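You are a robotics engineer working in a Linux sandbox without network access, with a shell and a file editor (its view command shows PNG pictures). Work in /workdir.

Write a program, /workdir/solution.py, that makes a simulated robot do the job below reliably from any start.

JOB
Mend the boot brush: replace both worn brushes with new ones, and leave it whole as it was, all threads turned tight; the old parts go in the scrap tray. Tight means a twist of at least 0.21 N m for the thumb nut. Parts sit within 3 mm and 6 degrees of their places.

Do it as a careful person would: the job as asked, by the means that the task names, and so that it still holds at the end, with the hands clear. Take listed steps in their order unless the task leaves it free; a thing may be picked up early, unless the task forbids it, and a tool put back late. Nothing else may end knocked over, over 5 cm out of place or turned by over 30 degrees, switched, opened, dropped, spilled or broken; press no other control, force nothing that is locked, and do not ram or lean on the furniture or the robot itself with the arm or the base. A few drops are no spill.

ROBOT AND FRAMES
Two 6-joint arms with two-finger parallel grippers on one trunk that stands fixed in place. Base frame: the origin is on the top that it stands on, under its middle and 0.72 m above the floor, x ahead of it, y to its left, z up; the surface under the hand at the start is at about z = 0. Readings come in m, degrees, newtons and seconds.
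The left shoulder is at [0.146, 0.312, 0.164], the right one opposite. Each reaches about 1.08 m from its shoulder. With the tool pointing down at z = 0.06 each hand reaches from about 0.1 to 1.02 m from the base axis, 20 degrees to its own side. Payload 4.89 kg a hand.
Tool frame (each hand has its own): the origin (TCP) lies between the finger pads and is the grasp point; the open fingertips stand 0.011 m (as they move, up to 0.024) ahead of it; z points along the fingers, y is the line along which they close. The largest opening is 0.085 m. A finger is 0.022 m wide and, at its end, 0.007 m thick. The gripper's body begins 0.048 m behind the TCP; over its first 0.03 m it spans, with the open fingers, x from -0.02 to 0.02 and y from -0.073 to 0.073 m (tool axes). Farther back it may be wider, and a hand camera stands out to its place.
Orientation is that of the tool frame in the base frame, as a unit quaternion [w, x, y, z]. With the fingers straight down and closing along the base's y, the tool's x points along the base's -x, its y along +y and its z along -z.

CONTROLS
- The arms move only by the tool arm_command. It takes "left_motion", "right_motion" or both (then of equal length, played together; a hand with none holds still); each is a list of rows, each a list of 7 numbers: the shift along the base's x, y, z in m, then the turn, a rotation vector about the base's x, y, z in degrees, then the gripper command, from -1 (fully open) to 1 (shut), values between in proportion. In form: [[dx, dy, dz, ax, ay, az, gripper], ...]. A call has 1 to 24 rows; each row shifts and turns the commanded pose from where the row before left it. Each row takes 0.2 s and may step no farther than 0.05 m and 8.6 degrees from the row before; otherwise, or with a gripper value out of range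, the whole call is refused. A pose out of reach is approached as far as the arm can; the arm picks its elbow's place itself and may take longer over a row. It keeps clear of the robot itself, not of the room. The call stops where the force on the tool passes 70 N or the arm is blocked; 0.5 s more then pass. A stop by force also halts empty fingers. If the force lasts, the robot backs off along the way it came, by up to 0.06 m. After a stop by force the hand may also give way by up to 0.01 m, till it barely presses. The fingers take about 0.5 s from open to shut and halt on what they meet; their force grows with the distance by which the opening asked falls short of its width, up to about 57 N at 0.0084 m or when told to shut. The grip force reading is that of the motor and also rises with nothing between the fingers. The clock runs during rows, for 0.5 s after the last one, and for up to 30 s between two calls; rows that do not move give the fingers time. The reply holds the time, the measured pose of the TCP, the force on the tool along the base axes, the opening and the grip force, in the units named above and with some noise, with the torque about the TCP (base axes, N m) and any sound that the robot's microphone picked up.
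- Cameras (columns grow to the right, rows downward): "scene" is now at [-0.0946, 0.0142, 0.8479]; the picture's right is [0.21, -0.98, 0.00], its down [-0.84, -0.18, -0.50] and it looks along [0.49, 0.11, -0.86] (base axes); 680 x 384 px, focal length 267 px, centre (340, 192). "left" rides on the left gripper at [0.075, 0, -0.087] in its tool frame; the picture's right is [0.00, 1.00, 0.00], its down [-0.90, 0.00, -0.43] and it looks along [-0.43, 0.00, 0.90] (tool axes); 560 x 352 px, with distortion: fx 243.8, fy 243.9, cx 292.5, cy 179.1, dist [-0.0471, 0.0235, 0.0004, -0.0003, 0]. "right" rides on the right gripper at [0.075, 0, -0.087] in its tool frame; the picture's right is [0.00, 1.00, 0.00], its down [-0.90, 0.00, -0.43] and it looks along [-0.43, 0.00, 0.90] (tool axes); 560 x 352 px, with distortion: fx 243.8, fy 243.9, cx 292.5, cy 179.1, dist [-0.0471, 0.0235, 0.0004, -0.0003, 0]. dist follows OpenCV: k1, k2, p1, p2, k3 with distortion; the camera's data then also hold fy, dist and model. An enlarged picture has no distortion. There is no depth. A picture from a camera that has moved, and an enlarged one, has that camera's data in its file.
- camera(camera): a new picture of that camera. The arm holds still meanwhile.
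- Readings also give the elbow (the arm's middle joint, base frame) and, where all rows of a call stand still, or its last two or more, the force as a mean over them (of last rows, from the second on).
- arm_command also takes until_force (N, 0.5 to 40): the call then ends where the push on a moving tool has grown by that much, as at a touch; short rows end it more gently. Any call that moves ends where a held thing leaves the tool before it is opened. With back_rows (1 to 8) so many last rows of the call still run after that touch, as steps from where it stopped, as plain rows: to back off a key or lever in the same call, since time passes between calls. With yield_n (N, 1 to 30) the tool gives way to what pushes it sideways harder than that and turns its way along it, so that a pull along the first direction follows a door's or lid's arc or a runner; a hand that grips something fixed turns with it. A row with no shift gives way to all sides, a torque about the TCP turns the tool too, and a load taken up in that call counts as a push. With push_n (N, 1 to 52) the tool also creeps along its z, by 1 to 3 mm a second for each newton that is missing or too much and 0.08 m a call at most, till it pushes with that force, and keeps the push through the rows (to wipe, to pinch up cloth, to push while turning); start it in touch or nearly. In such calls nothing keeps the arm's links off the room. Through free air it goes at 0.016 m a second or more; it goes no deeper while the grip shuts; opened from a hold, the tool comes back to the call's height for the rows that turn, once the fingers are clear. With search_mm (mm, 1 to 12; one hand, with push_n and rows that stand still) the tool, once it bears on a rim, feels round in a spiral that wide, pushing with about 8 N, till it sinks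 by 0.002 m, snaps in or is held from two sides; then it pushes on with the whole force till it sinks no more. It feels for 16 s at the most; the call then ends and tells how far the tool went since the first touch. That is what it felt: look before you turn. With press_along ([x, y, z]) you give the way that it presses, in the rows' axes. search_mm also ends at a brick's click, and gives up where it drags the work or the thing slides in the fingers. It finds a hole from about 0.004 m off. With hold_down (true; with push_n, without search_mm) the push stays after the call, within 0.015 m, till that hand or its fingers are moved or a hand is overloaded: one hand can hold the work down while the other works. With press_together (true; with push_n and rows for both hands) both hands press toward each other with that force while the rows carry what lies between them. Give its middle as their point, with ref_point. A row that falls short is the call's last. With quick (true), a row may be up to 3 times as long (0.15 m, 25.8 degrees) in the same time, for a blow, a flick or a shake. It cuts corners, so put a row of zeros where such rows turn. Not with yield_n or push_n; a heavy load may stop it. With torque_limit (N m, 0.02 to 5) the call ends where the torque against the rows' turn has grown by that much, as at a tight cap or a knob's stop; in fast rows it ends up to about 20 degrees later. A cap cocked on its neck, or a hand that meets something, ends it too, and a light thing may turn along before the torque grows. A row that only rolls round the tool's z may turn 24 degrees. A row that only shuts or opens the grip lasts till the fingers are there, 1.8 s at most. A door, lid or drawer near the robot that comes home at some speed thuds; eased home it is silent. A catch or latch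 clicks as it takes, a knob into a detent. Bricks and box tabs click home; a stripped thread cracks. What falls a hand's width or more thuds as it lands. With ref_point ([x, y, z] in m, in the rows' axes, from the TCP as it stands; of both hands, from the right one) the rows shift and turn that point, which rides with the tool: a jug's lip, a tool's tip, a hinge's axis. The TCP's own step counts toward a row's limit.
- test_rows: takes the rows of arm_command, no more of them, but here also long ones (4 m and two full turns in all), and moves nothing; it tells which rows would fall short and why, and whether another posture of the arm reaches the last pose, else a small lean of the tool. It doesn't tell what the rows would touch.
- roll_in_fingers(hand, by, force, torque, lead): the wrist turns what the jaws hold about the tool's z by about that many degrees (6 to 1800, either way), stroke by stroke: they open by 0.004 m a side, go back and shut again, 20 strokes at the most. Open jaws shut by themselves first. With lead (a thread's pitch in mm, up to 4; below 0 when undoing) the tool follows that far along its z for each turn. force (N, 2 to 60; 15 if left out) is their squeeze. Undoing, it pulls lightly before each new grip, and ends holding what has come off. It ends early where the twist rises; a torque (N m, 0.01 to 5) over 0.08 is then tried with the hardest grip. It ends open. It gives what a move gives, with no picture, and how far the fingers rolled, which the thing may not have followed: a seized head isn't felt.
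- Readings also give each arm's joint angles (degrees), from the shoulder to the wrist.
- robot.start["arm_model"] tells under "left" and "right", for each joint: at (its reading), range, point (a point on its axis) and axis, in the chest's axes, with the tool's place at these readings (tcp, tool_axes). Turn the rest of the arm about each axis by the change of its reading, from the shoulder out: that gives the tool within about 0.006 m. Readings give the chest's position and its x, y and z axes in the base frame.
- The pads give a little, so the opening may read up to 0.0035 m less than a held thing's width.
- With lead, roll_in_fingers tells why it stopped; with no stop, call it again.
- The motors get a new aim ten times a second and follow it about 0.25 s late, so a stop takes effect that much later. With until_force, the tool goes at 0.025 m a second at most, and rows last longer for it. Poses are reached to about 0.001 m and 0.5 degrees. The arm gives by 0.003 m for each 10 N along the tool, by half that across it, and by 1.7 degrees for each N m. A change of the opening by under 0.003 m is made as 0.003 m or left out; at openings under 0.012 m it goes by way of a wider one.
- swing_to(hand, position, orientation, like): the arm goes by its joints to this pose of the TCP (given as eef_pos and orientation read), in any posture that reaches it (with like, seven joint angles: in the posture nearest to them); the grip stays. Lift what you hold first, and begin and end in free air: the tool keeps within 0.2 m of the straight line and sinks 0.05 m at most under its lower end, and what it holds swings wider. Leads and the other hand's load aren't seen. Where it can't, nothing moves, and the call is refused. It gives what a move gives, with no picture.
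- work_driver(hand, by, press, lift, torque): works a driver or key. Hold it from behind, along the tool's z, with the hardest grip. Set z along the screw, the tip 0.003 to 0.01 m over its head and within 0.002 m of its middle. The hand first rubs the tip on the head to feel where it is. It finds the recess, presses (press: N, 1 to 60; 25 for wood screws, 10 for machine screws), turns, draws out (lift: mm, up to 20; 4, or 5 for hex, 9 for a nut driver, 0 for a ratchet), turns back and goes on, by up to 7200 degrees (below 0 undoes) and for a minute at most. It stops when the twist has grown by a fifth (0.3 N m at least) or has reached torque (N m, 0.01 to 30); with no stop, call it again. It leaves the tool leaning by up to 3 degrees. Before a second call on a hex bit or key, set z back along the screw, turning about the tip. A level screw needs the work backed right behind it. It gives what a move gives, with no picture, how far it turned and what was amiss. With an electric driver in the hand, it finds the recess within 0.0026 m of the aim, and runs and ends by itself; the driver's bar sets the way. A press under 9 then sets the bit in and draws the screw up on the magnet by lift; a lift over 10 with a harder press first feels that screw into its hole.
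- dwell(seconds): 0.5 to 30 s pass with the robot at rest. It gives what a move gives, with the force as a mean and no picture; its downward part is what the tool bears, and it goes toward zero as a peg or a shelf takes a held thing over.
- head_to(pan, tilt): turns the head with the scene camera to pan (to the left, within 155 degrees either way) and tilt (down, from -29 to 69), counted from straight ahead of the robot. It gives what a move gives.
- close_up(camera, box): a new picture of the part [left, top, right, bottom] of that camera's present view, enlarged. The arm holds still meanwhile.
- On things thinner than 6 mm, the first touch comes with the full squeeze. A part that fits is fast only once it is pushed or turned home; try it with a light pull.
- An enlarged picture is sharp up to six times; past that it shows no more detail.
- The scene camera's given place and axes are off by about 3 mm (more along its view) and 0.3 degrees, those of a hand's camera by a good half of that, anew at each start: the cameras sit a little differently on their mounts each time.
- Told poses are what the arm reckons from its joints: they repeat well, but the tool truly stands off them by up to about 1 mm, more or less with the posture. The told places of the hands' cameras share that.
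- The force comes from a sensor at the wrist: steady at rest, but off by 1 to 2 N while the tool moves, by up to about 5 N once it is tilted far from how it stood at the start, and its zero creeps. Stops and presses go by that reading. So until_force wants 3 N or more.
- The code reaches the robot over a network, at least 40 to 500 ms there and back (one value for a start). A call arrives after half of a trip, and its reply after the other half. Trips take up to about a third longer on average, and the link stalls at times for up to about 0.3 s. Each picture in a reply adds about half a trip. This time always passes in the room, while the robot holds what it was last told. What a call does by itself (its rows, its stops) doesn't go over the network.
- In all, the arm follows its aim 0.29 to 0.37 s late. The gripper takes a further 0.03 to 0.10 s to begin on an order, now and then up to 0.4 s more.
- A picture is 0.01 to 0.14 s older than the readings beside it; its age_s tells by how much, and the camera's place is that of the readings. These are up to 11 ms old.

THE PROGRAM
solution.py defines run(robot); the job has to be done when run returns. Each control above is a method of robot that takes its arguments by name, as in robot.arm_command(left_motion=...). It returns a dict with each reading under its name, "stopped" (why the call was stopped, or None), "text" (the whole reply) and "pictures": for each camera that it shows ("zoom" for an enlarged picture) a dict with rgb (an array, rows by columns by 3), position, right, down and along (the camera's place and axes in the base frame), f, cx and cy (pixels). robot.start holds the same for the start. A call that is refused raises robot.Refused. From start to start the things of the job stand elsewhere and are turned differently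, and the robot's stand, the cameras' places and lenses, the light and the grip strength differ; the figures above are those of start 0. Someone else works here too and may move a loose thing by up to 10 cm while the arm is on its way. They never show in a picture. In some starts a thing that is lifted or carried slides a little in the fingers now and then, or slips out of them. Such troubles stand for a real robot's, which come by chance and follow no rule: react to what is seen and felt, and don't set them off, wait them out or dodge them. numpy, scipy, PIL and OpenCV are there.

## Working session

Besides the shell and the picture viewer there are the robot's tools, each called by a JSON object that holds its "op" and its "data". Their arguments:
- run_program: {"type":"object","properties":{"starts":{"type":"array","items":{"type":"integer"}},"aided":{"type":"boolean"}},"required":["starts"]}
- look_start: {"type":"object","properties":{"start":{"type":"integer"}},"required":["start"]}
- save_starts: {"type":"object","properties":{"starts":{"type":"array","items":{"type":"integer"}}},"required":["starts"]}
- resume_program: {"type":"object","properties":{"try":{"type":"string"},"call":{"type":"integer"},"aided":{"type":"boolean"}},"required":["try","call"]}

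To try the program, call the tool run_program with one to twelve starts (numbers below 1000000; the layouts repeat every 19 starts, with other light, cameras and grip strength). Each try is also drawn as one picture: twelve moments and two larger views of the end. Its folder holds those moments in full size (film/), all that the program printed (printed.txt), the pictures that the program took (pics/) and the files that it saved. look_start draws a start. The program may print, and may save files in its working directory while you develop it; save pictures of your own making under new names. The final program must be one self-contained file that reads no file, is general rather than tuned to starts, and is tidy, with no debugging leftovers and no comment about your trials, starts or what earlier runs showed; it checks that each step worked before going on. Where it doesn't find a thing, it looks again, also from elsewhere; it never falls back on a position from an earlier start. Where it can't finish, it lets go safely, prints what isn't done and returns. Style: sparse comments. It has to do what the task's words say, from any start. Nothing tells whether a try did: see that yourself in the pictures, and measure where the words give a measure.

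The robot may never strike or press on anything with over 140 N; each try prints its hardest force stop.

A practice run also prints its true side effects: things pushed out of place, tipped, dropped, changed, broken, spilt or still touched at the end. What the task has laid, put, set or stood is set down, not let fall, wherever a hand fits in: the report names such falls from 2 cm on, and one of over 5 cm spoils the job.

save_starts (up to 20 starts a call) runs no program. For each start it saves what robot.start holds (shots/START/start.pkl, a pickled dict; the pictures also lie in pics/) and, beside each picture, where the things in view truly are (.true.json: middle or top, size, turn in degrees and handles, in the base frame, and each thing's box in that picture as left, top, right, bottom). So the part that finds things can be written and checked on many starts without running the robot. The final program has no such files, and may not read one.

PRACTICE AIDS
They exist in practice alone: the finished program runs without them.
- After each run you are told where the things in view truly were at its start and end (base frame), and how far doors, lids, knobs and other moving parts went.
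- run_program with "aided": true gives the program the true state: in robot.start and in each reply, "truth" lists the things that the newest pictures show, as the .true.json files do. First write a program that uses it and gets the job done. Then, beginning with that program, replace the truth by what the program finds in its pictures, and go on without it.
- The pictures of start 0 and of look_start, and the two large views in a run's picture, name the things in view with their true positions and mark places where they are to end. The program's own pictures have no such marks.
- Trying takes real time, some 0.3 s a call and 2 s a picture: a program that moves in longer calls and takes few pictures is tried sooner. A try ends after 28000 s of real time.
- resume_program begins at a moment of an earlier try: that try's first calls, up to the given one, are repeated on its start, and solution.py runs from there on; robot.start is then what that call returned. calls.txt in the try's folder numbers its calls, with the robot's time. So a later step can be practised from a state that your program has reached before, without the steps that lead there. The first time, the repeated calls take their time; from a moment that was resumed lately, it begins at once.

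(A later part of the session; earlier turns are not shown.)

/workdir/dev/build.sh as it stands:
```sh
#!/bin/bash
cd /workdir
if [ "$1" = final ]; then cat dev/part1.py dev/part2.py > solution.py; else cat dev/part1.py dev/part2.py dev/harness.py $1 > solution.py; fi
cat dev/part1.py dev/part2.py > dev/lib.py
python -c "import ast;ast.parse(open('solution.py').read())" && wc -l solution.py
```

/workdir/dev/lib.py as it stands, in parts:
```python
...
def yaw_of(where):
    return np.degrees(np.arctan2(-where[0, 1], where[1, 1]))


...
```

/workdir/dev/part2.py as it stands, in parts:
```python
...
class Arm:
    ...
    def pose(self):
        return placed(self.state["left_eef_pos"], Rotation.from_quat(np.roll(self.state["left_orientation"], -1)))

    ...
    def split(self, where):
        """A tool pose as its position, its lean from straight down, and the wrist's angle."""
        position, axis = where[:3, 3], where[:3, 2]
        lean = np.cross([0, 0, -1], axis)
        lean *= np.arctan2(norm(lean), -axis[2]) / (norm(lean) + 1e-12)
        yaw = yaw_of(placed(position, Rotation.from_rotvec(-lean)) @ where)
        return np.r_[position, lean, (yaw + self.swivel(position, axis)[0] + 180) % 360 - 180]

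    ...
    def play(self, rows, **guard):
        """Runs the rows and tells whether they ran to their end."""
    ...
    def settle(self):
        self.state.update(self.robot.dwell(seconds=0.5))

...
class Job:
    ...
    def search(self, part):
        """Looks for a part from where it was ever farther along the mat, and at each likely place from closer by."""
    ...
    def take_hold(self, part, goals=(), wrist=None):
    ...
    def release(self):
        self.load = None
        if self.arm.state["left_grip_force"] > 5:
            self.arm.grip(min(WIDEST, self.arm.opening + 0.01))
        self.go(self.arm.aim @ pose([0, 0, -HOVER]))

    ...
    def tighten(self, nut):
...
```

View /workdir/runs/015_start20/film.png

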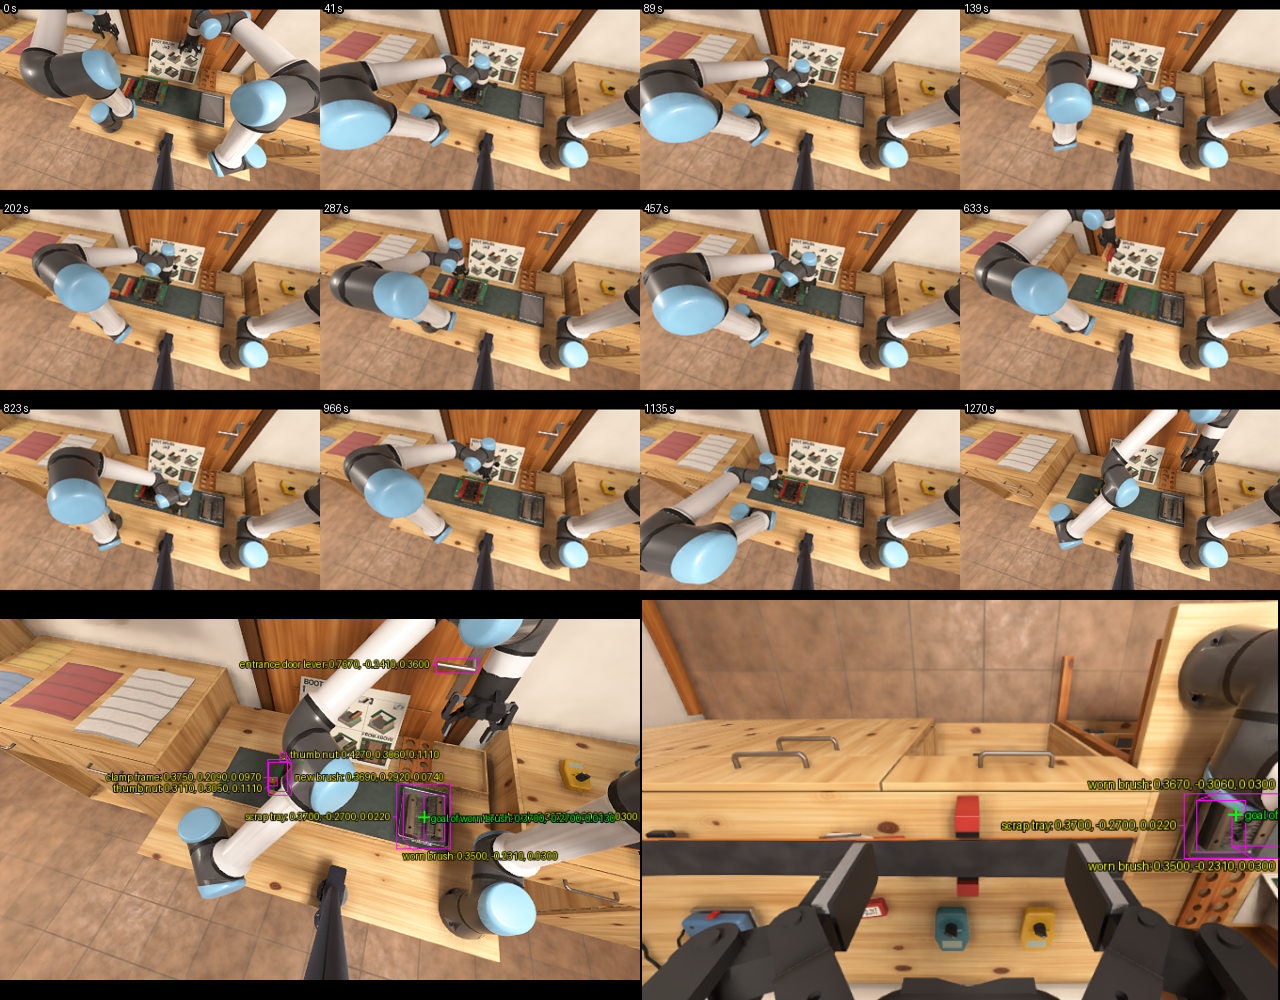

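```bash
cd /workdir && cat > dev/x3.py <<'E'

# practice only: measures the twist that undoes each nut, and tightens it again
_mend = Job.mend
def _mend3(s):
    _mend(s)
    for nut in s.nuts:
        s.take_hold(nut, wrist=0); s.arm.settle(); m0 = s.arm.state['left_moment'][2]; y0 = yaw_of(s.arm.pose); out = []
        for _ in range(7):
            s.arm.aim = s.arm.aim @ pose(yaw=-1.5); s.arm.play([[0, 0, 0, 0, 0, 1.5]] + [np.zeros(6)] * 4)
            out.append(round(s.arm.state['left_moment'][2] - m0, 2))
        print('undo', out, round(yaw_of(s.arm.pose) - y0, 1)); s.release(); s.tighten(nut)
Job.mend = _mend3
E
dev/build.sh "dev/x2.py dev/x3.py"
```

```text
1384 solution.py
```

{"op": "run_program", "data": {"starts": [24,25,26,27], "aided": true}}

```text
start 24: the program ran to its end; ended at 610 s after 327 calls; force stops 0; side effects: none; picture: runs/016_start24/film.png
truly, at the start (base frame, m): boot brush frame middle [0.37, 0.21, 0.063], turned -90.0 degrees; new brush middle [0.298, 0.528, 0.026], turned -85.0 degrees; new brush middle [0.37, 0.418, 0.026], turned -90.0 degrees; clamp frame middle [0.377, 0.21, 0.097], turned -90.0 degrees; thumb nut middle [0.312, 0.306, 0.111], turned -90.0 degrees; thumb nut middle [0.428, 0.306, 0.111], turned -90.0 degrees; thumb nut middle [0.312, 0.114, 0.111], turned -90.0 degrees; thumb nut middle [0.428, 0.114, 0.111], turned -90.0 degrees; worn brush middle [0.37, 0.292, 0.074], turned -90.0 degrees; worn brush middle [0.37, 0.128, 0.074], turned 90.0 degrees; scrub scrap top [0.37, -0.27, 0.013], turned -90.0 degrees; boot brush leaflet middle [0.653, 0.106, 0.133], turned -91.0 degrees; entrance door lever middle [0.767, -0.241, 0.36], turned to -0.0 degrees (shut 0.0, open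 35.0); repair work board middle [0.37, 0.095, 0.005], turned -90.0 degrees
truly, at the end (base frame, m): boot brush frame middle [0.37, 0.21, 0.063], turned -90.0 degrees; new brush middle [0.299, 0.528, 0.026], turned -85.0 degrees; new brush middle [0.37, 0.418, 0.026], turned -90.0 degrees; clamp frame middle [0.377, 0.21, 0.097], turned -90.0 degrees; thumb nut middle [0.312, 0.306, 0.111], turned -90.0 degrees; thumb nut middle [0.329, 0.174, 0.062], turned -97.0 degrees; thumb nut middle [0.26, -0.143, 0.017], turned 0.0 degrees; thumb nut middle [0.26, -0.083, 0.017], turned -30.0 degrees; worn brush middle [0.37, 0.292, 0.074], turned -90.0 degrees; worn brush middle [0.371, 0.128, 0.074], turned 90.0 degrees; scrub scrap top [0.37, -0.27, 0.013], turned -90.0 degrees; repair work board middle [0.37, 0.095, 0.005], turned -90.0 degrees; boot brush leaflet middle [0.653, 0.106, 0.133], turned -91.0 degrees
truly, parts that move: entrance door lever turns from 0 (shut) to 35 (open) degrees: -0 at the start, -0 to -0 on the way, -0 at the end
Trying again: the thumb nut slipped out of the fingers.
Trying again: the thumb nut slipped out of the fingers.
Trying again: the thumb nut slipped out of the fingers.
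Trying again: there is no room to take the thumb nut.
Trying again: there is no room to take the thumb nut.
Trying again: there is no room to take the thumb nut.
Giving up: there is no room to take the thumb nut. Not done: take off the thumb nuts, take off the clamp, scrap the worn brushes, fit the new brushes, put the clamp back, screw on the thumb nuts, tighten the thumb nuts, look the work over.

start 25: the program ran to its end; ended at 406 s after 198 calls; force stops 0; side effects: none; picture: runs/016_start25/film.png
truly, at the start (base frame, m): boot brush frame middle [0.37, 0.21, 0.063], turned -90.0 degrees; new brush middle [0.393, 0.584, 0.024], turned 131.0 degrees; new brush middle [0.459, 0.423, 0.026], turned 101.0 degrees; clamp frame middle [0.377, 0.21, 0.097], turned -90.0 degrees; thumb nut middle [0.312, 0.306, 0.111], turned -90.0 degrees; thumb nut middle [0.428, 0.306, 0.111], turned -90.0 degrees; thumb nut middle [0.312, 0.114, 0.111], turned -90.0 degrees; thumb nut middle [0.428, 0.114, 0.111], turned -90.0 degrees; worn brush middle [0.37, 0.292, 0.074], turned -90.0 degrees; worn brush middle [0.37, 0.128, 0.074], turned 90.0 degrees; scrub scrap top [0.37, -0.27, 0.013], turned -90.0 degrees; boot brush leaflet middle [0.65, 0.095, 0.133], turned -90.0 degrees; entrance door lever middle [0.767, -0.241, 0.36], turned to -0.0 degrees (shut 0.0, open 35.0); repair work board middle [0.37, 0.095, 0.005], turned -90.0 degrees
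truly, at the end (base frame, m): boot brush frame middle [0.37, 0.21, 0.063], turned -90.0 degrees; new brush middle [0.393, 0.584, 0.024], turned 131.0 degrees; new brush middle [0.459, 0.423, 0.026], turned 101.0 degrees; clamp frame middle [0.377, 0.21, 0.097], turned -90.0 degrees; thumb nut middle [0.312, 0.306, 0.111], turned -90.0 degrees; thumb nut middle [0.295, 0.035, 0.017], turned 22.0 degrees; thumb nut middle [0.428, 0.114, 0.111], turned -90.0 degrees; worn brush middle [0.37, 0.292, 0.074], turned -90.0 degrees; worn brush middle [0.37, 0.128, 0.074], turned 90.0 degrees; scrub scrap top [0.37, -0.27, 0.013], turned -90.0 degrees; scrap tray middle [0.37, -0.27, 0.022], turned -90.0 degrees; welcome tray middle [0.64, -0.335, 0.014], turned 0.0 degrees; entrance door lever middle [0.767, -0.241, 0.36], turned to -0.0 degrees (shut 0.0, open 35.0); boot brush leaflet middle [0.65, 0.095, 0.133], turned -90.0 degrees; yellow avalanche beacon mode dial middle [0.588, -0.75, 0.156], turned to 0.0 degrees (shut 0.0, open 120.0)
truly, parts that move: entrance door lever turns from 0 (shut) to 35 (open) degrees: -0 at the start, -0 to -0 on the way, -0 at the end; yellow avalanche beacon mode dial turns from 0 (shut) to 120 (open) degrees: 0 at the start, 0 to 0 on the way, 0 at the end
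Trying again: the thumb nut slipped out of the fingers.
Trying again: the thumb nut isn't where it was.
Trying again: the thumb nut isn't where it was.
Trying again: the thumb nut isn't where it was.
Giving up: the thumb nut isn't where it was. Not done: take off the thumb nuts, take off the clamp, scrap the worn brushes, fit the new brushes, put the clamp back, screw on the thumb nuts, tighten the thumb nuts, look the work over.

start 26: the program ran to its end; ended at 1226 s after 627 calls; force stops 0; side effects: none; picture: runs/016_start26/film.png
truly, at the start (base frame, m): boot brush frame middle [0.37, 0.21, 0.063], turned -90.0 degrees; new brush middle [0.328, 0.584, 0.022], turned 107.0 degrees; new brush middle [0.484, 0.473, 0.026], turned 167.0 degrees; clamp frame middle [0.377, 0.21, 0.097], turned -90.0 degrees; thumb nut middle [0.312, 0.306, 0.111], turned -90.0 degrees; thumb nut middle [0.428, 0.306, 0.111], turned -90.0 degrees; thumb nut middle [0.312, 0.114, 0.111], turned -90.0 degrees; thumb nut middle [0.428, 0.114, 0.111], turned -90.0 degrees; worn brush middle [0.37, 0.292, 0.074], turned -90.0 degrees; worn brush middle [0.37, 0.128, 0.074], turned 90.0 degrees; scrub scrap top [0.37, -0.27, 0.013], turned -90.0 degrees; repair work board middle [0.37, 0.095, 0.005], turned -90.0 degrees; boot brush leaflet middle [0.65, 0.095, 0.133], turned -90.0 degrees; scrap tray middle [0.37, -0.27, 0.022], turned -90.0 degrees
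truly, at the end (base frame, m): boot brush frame middle [0.37, 0.21, 0.063], turned -90.0 degrees; new brush middle [0.328, 0.585, 0.022], turned 107.0 degrees; new brush middle [0.484, 0.473, 0.026], turned 167.0 degrees; clamp frame middle [0.401, 0.055, 0.059], turned -90.0 degrees; thumb nut middle [0.262, 0.035, 0.017], turned 150.0 degrees; thumb nut middle [0.262, -0.019, 0.017], turned 150.0 degrees; thumb nut middle [0.262, -0.14, 0.017], turned -90.0 degrees; thumb nut middle [0.262, -0.08, 0.017], turned -30.0 degrees; worn brush middle [0.37, 0.292, 0.074], turned -90.0 degrees; worn brush middle [0.37, 0.127, 0.074], turned 90.0 degrees; scrub scrap top [0.37, -0.27, 0.013], turned -90.0 degrees; repair work board middle [0.37, 0.095, 0.005], turned -90.0 degrees; boot brush leaflet middle [0.65, 0.095, 0.133], turned -90.0 degrees; scrap tray middle [0.37, -0.27, 0.022], turned -90.0 degrees
Trying again: the thumb nut slipped out of the fingers.
Trying again: the thumb nut slipped out of the fingers.
Trying again: the thumb nut slipped out of the fingers.
Trying again: the thumb nut slipped out of the fingers.
Trying again: the thumb nut slipped out of the fingers.
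Trying again: the thumb nut slipped out of the fingers.
Trying again: the clamp slipped out of the fingers.
Trying again: there is no room to take the clamp.
Trying again: there is no room to take the clamp.
Trying again: there is no room to take the clamp.
Giving up: there is no room to take the clamp. Not done: take off the clamp, scrap the worn brushes, fit the new brushes, put the clamp back, screw on the thumb nuts, tighten the thumb nuts, look the work over.

start 27: the program ran to its end; ended at 1067 s after 493 calls; force stops 0; side effects: none; picture: runs/016_start27/film.png
truly, at the start (base frame, m): boot brush frame middle [0.37, 0.21, 0.063], turned -90.0 degrees; new brush middle [0.411, 0.581, 0.025], turned -45.0 degrees; new brush middle [0.37, 0.418, 0.026], turned -90.0 degrees; clamp frame middle [0.377, 0.21, 0.097], turned -90.0 degrees; thumb nut middle [0.312, 0.306, 0.111], turned -90.0 degrees; thumb nut middle [0.428, 0.306, 0.111], turned -90.0 degrees; thumb nut middle [0.312, 0.114, 0.111], turned -90.0 degrees; thumb nut middle [0.428, 0.114, 0.111], turned -90.0 degrees; worn brush middle [0.37, 0.292, 0.074], turned -90.0 degrees; worn brush middle [0.37, 0.128, 0.074], turned 90.0 degrees; scrub scrap top [0.37, -0.27, 0.013], turned -90.0 degrees; repair work board middle [0.37, 0.095, 0.005], turned -90.0 degrees; boot brush leaflet middle [0.655, 0.082, 0.133], turned -90.0 degrees; scrap tray middle [0.37, -0.27, 0.022], turned -90.0 degrees
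truly, at the end (base frame, m): boot brush frame middle [0.371, 0.21, 0.063], turned -90.0 degrees; new brush middle [0.412, 0.581, 0.025], turned -45.0 degrees; new brush middle [0.371, 0.418, 0.026], turned -90.0 degrees; clamp frame middle [0.378, 0.21, 0.097], turned -90.0 degrees; thumb nut middle [0.309, 0.214, 0.062], turned 41.0 degrees; thumb nut middle [0.258, -0.025, 0.017], turned -61.0 degrees; thumb nut middle [0.26, -0.14, 0.017], turned -60.0 degrees; thumb nut middle [0.259, -0.08, 0.017], turned -30.0 degrees; worn brush middle [0.371, 0.292, 0.074], turned -90.0 degrees; worn brush middle [0.371, 0.128, 0.074], turned 90.0 degrees; scrub scrap top [0.371, -0.27, 0.013], turned -90.0 degrees; repair work board middle [0.371, 0.095, 0.005], turned -90.0 degrees; boot brush leaflet middle [0.655, 0.082, 0.133], turned -90.0 degrees
Trying again: the thumb nut slipped out of the fingers.
Trying again: the thumb nut isn't where it was.
Trying again: the thumb nut slipped out of the fingers.
Trying again: the thumb nut slipped out of the fingers.
Trying again: the thumb nut slipped out of the fingers.
Trying again: a move was cut short.
Trying again: a move was cut short.
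Trying again: a move was cut short.
Giving up: a move was cut short. Not done: take off the thumb nuts, take off the clamp, scrap the worn brushes, fit the new brushes, put the clamp back, screw on the thumb nuts, tighten the thumb nuts, look the work over.
```

```bash
cd /workdir && cat > dev/sl <<'E'
#!/bin/bash
# short log: drops, troubles and the best of each group of fits in a search
python - "$@" <<'P'
import sys,re
for run in sys.argv[1:]:
    print('==',run); L=open(f'/workdir/runs/{run}/log.txt').read().split('\n'); grp=None
    def flush():
        global grp
        if grp:
            v=[float(re.search(r'val +(-?[\d.]+)',g).group(1)) for g in grp]; b=grp[v.index(max(v))]
            print('   ',re.sub(r'\[ ','[',re.sub(r' +',' ',b[b.index('FIT'):]))[:150].replace('thumb ',''),v)
        grp=None
    for l in L:
        if grp is not None and 'FIT' in l: grp.append(l); continue
        flush()
        if ' identify ' in l: grp=[]
        elif any(k in l for k in ('DROP','!!',' search ',' press_home','Traceback')): print(re.sub(r' +',' ',re.sub(r'\|[ \d]*\|','|',l))[:120])
P
E
chmod +x dev/sl; dev/sl 016_start24 016_start25 | cut -c1-200 | awk '!seen[substr($0,index($0,"nut"),60)]++ || /!!|DROP|search/' | head -64
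```

```text
== 016_start24
[ 131.7|c62] DROP thumb nut row 2 of 7
[ 135.1|c63] !! Trouble('the thumb nut slipped out of the fingers')
[ 166.9|c83] search thumb nut#5
    FIT24 v[16, 17] nut [510.6 -97.9 9.1][53.6 68.9 54.4] val 0.88 e 0.69 l 0.39 err [217.6 -115.9 -7.9] yaw 16.0 tilt 0 [0.67, 0.63, 0.65, 0.75, 0.83, 0.88]
    FIT30 v[18, 19] nut [519.3 -104.5 16.2][52.8 -71. 126.8]v val 0.57 e 0.38 l 0.39 err [91.3 -218.5 -94.8] yaw -90.0 tilt 0 [0.31, 0.3, 0.4, 0.38, 0.37, 0.57]
    FIT34 v[20, 21] nut [292.4 17.5 16.8][4.4 -2. 136.2] val 1.02 e 0.69 l 0.66 err [-0.6 -0.5 -0.2] yaw 16.0 tilt 0 [1.0, 0.92, 0.61, 1.02, 0.94, 1.0]
    FIT37 v[22, 23] nut [293.2 18.3 16.6][0.2 0.1 136.3] val 1.01 e 0.71 l 0.60 err [0.2 0.3 -0.4] yaw 16.0 tilt 0 [1.01, 0.85, 0.58, 1.0, 0.85, 0.66]
[ 313.0|c152] DROP thumb nut row 6 of 7
[ 316.9|c153] !! Trouble('the thumb nut slipped out of the fingers')
[ 349.9|c175] search thumb nut#6
    FIT54 v[35, 36] nut [281.4 -59. 16.7][-0.9 -0.7 -92.2] val 1.00 e 0.69 l 0.63 err [0.4 -1. -0.3] yaw -34.0 tilt 0 [1.0, 0.91, 0.51, 1.0, 0.92, 0.99]
    FIT60 v[37, 38] nut [281.5 -58.2 16.3][0.2 0. -3.7] val 0.92 e 0.61 l 0.62 err [0.5 -0.2 -0.7] yaw -34.0 tilt 0 [0.92, 0.78, 0.57, 0.92, 0.79, 0.63]
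[ 469.9|c232] DROP thumb nut row 3 of 10
[ 473.9|c233] !! Trouble('the thumb nut slipped out of the fingers')
[ 507.9|c257] search thumb nut#7
    FIT82 v[51, 52] nut [327.8 177.4 55.9][20.6 -25.8 75.6]v val 0.87 e 0.55 l 0.64 err [-1.2 3.4 -6.1] yaw -97.0 tilt 180 [-0.08, -0.15, 0.47, 0.81, 0.87, 0.75]
    FIT88 v[53, 54] nut [329.8 174. 62. ][0. -0.3 83.5]v val 0.95 e 0.60 l 0.69 err [0.8 0. 0. ] yaw -97.0 tilt 180 [0.63, 0.62, -0.22, 0.94, 0.95, 0.87]
[ 519.2|c267] !! Trouble('there is no room to take the thumb nut')
[ 551.1|c287] !! Trouble('there is no room to take the thumb nut')
[ 580.0|c307] !! Trouble('there is no room to take the thumb nut')
[ 609.5|c327] !! Trouble('there is no room to take the thumb nut')
== 016_start25
[ 137.2|c59] DROP thumb nut row 2 of 7
[ 140.8|c60] !! Trouble('the thumb nut slipped out of the fingers')
[ 176.0|c80] search thumb nut#5
    FIT24 v[16, 17] nut [515.8 -311.5 40. ][30.6 -56.2 146.2]v val 0.96 e 0.63 l 0.66 err [220.8 -346.5 23. ] yaw 22.0 tilt 0 [0.67, 0.72, 0.79, 0.83, 0.85, 0.96]
    FIT30 v[18, 19] nut [517.7 -326.2 59.8][54.5 65.3 57.1] val 0.99 e 0.73 l 0.50 err [222.7 -361.2 42.8] yaw 22.0 tilt 0 [0.44, 0.45, 0.62, 0.58, 0.57, 0.99]
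[ 208.0|c95] !! Trouble("the thumb nut isn't where it was")
[ 245.0|c113] search thumb nut#5
    FIT42 v[26, 27] nut [510.6 -303. 49.4][25. -62.1 151.4]v val 0.99 e 0.65 l 0.68 err [215.6 -338. 32.4] yaw 22.0 tilt 0 [0.64, 0.63, 0.68, 0.98, 0.97, 0.99]
    FIT48 v[28, 29] nut [522. -305.2 43.8][45.9 70.5 47.5] val 0.96 e 0.82 l 0.29 err [227. -340.2 26.8] yaw 22.0 tilt 0 [0.45, 0.45, 0.63, 0.56, 0.54, 0.96]
[ 278.6|c130] !! Trouble("the thumb nut isn't where it was")
[ 315.5|c149] search thumb nut#5
    FIT60 v[36, 37] nut [491. -355.7 115.6][32.3 65.4 35. ] val 0.97 e 0.61 l 0.72 err [196. -390.7 98.6] yaw 22.0 tilt 0 [0.67, 0.66, 0.81, 0.94, 0.94, 0.97]
    FIT66 v[38, 39] nut [506.5 -355.2 145.2][54.3 -70.7 124. ]v val 0.95 e 0.54 l 0.83 err [211.5 -390.2 128.2] yaw 22.0 tilt 0 [0.49, 0.44, 0.61, 0.56, 0.59, 0.95]
[ 342.6|c165] !! Trouble("the thumb nut isn't where it was")
[ 375.7|c182] search thumb nut#5
    FIT77 v[46, 47] nut [527.2 -304.4 24.5][29.1 41. 42.8]v val 0.95 e 0.62 l 0.67 err [232.2 -339.4 7.5] yaw 22.0 tilt 0 [0.66, 0.65, 0.8, 0.87, 0.95, 0.91]
    FIT84 v[48, 49] nut [520.4 -313.2 47. ][47.8 68. 49.9] val 1.01 e 0.83 l 0.37 err [225.4 -348.2 30. ] yaw 22.0 tilt 0 [0.44, 0.4, 0.65, 0.54, 0.54, 1.01]
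[ 404.6|c197] !! Trouble("the thumb nut isn't where it was")
```

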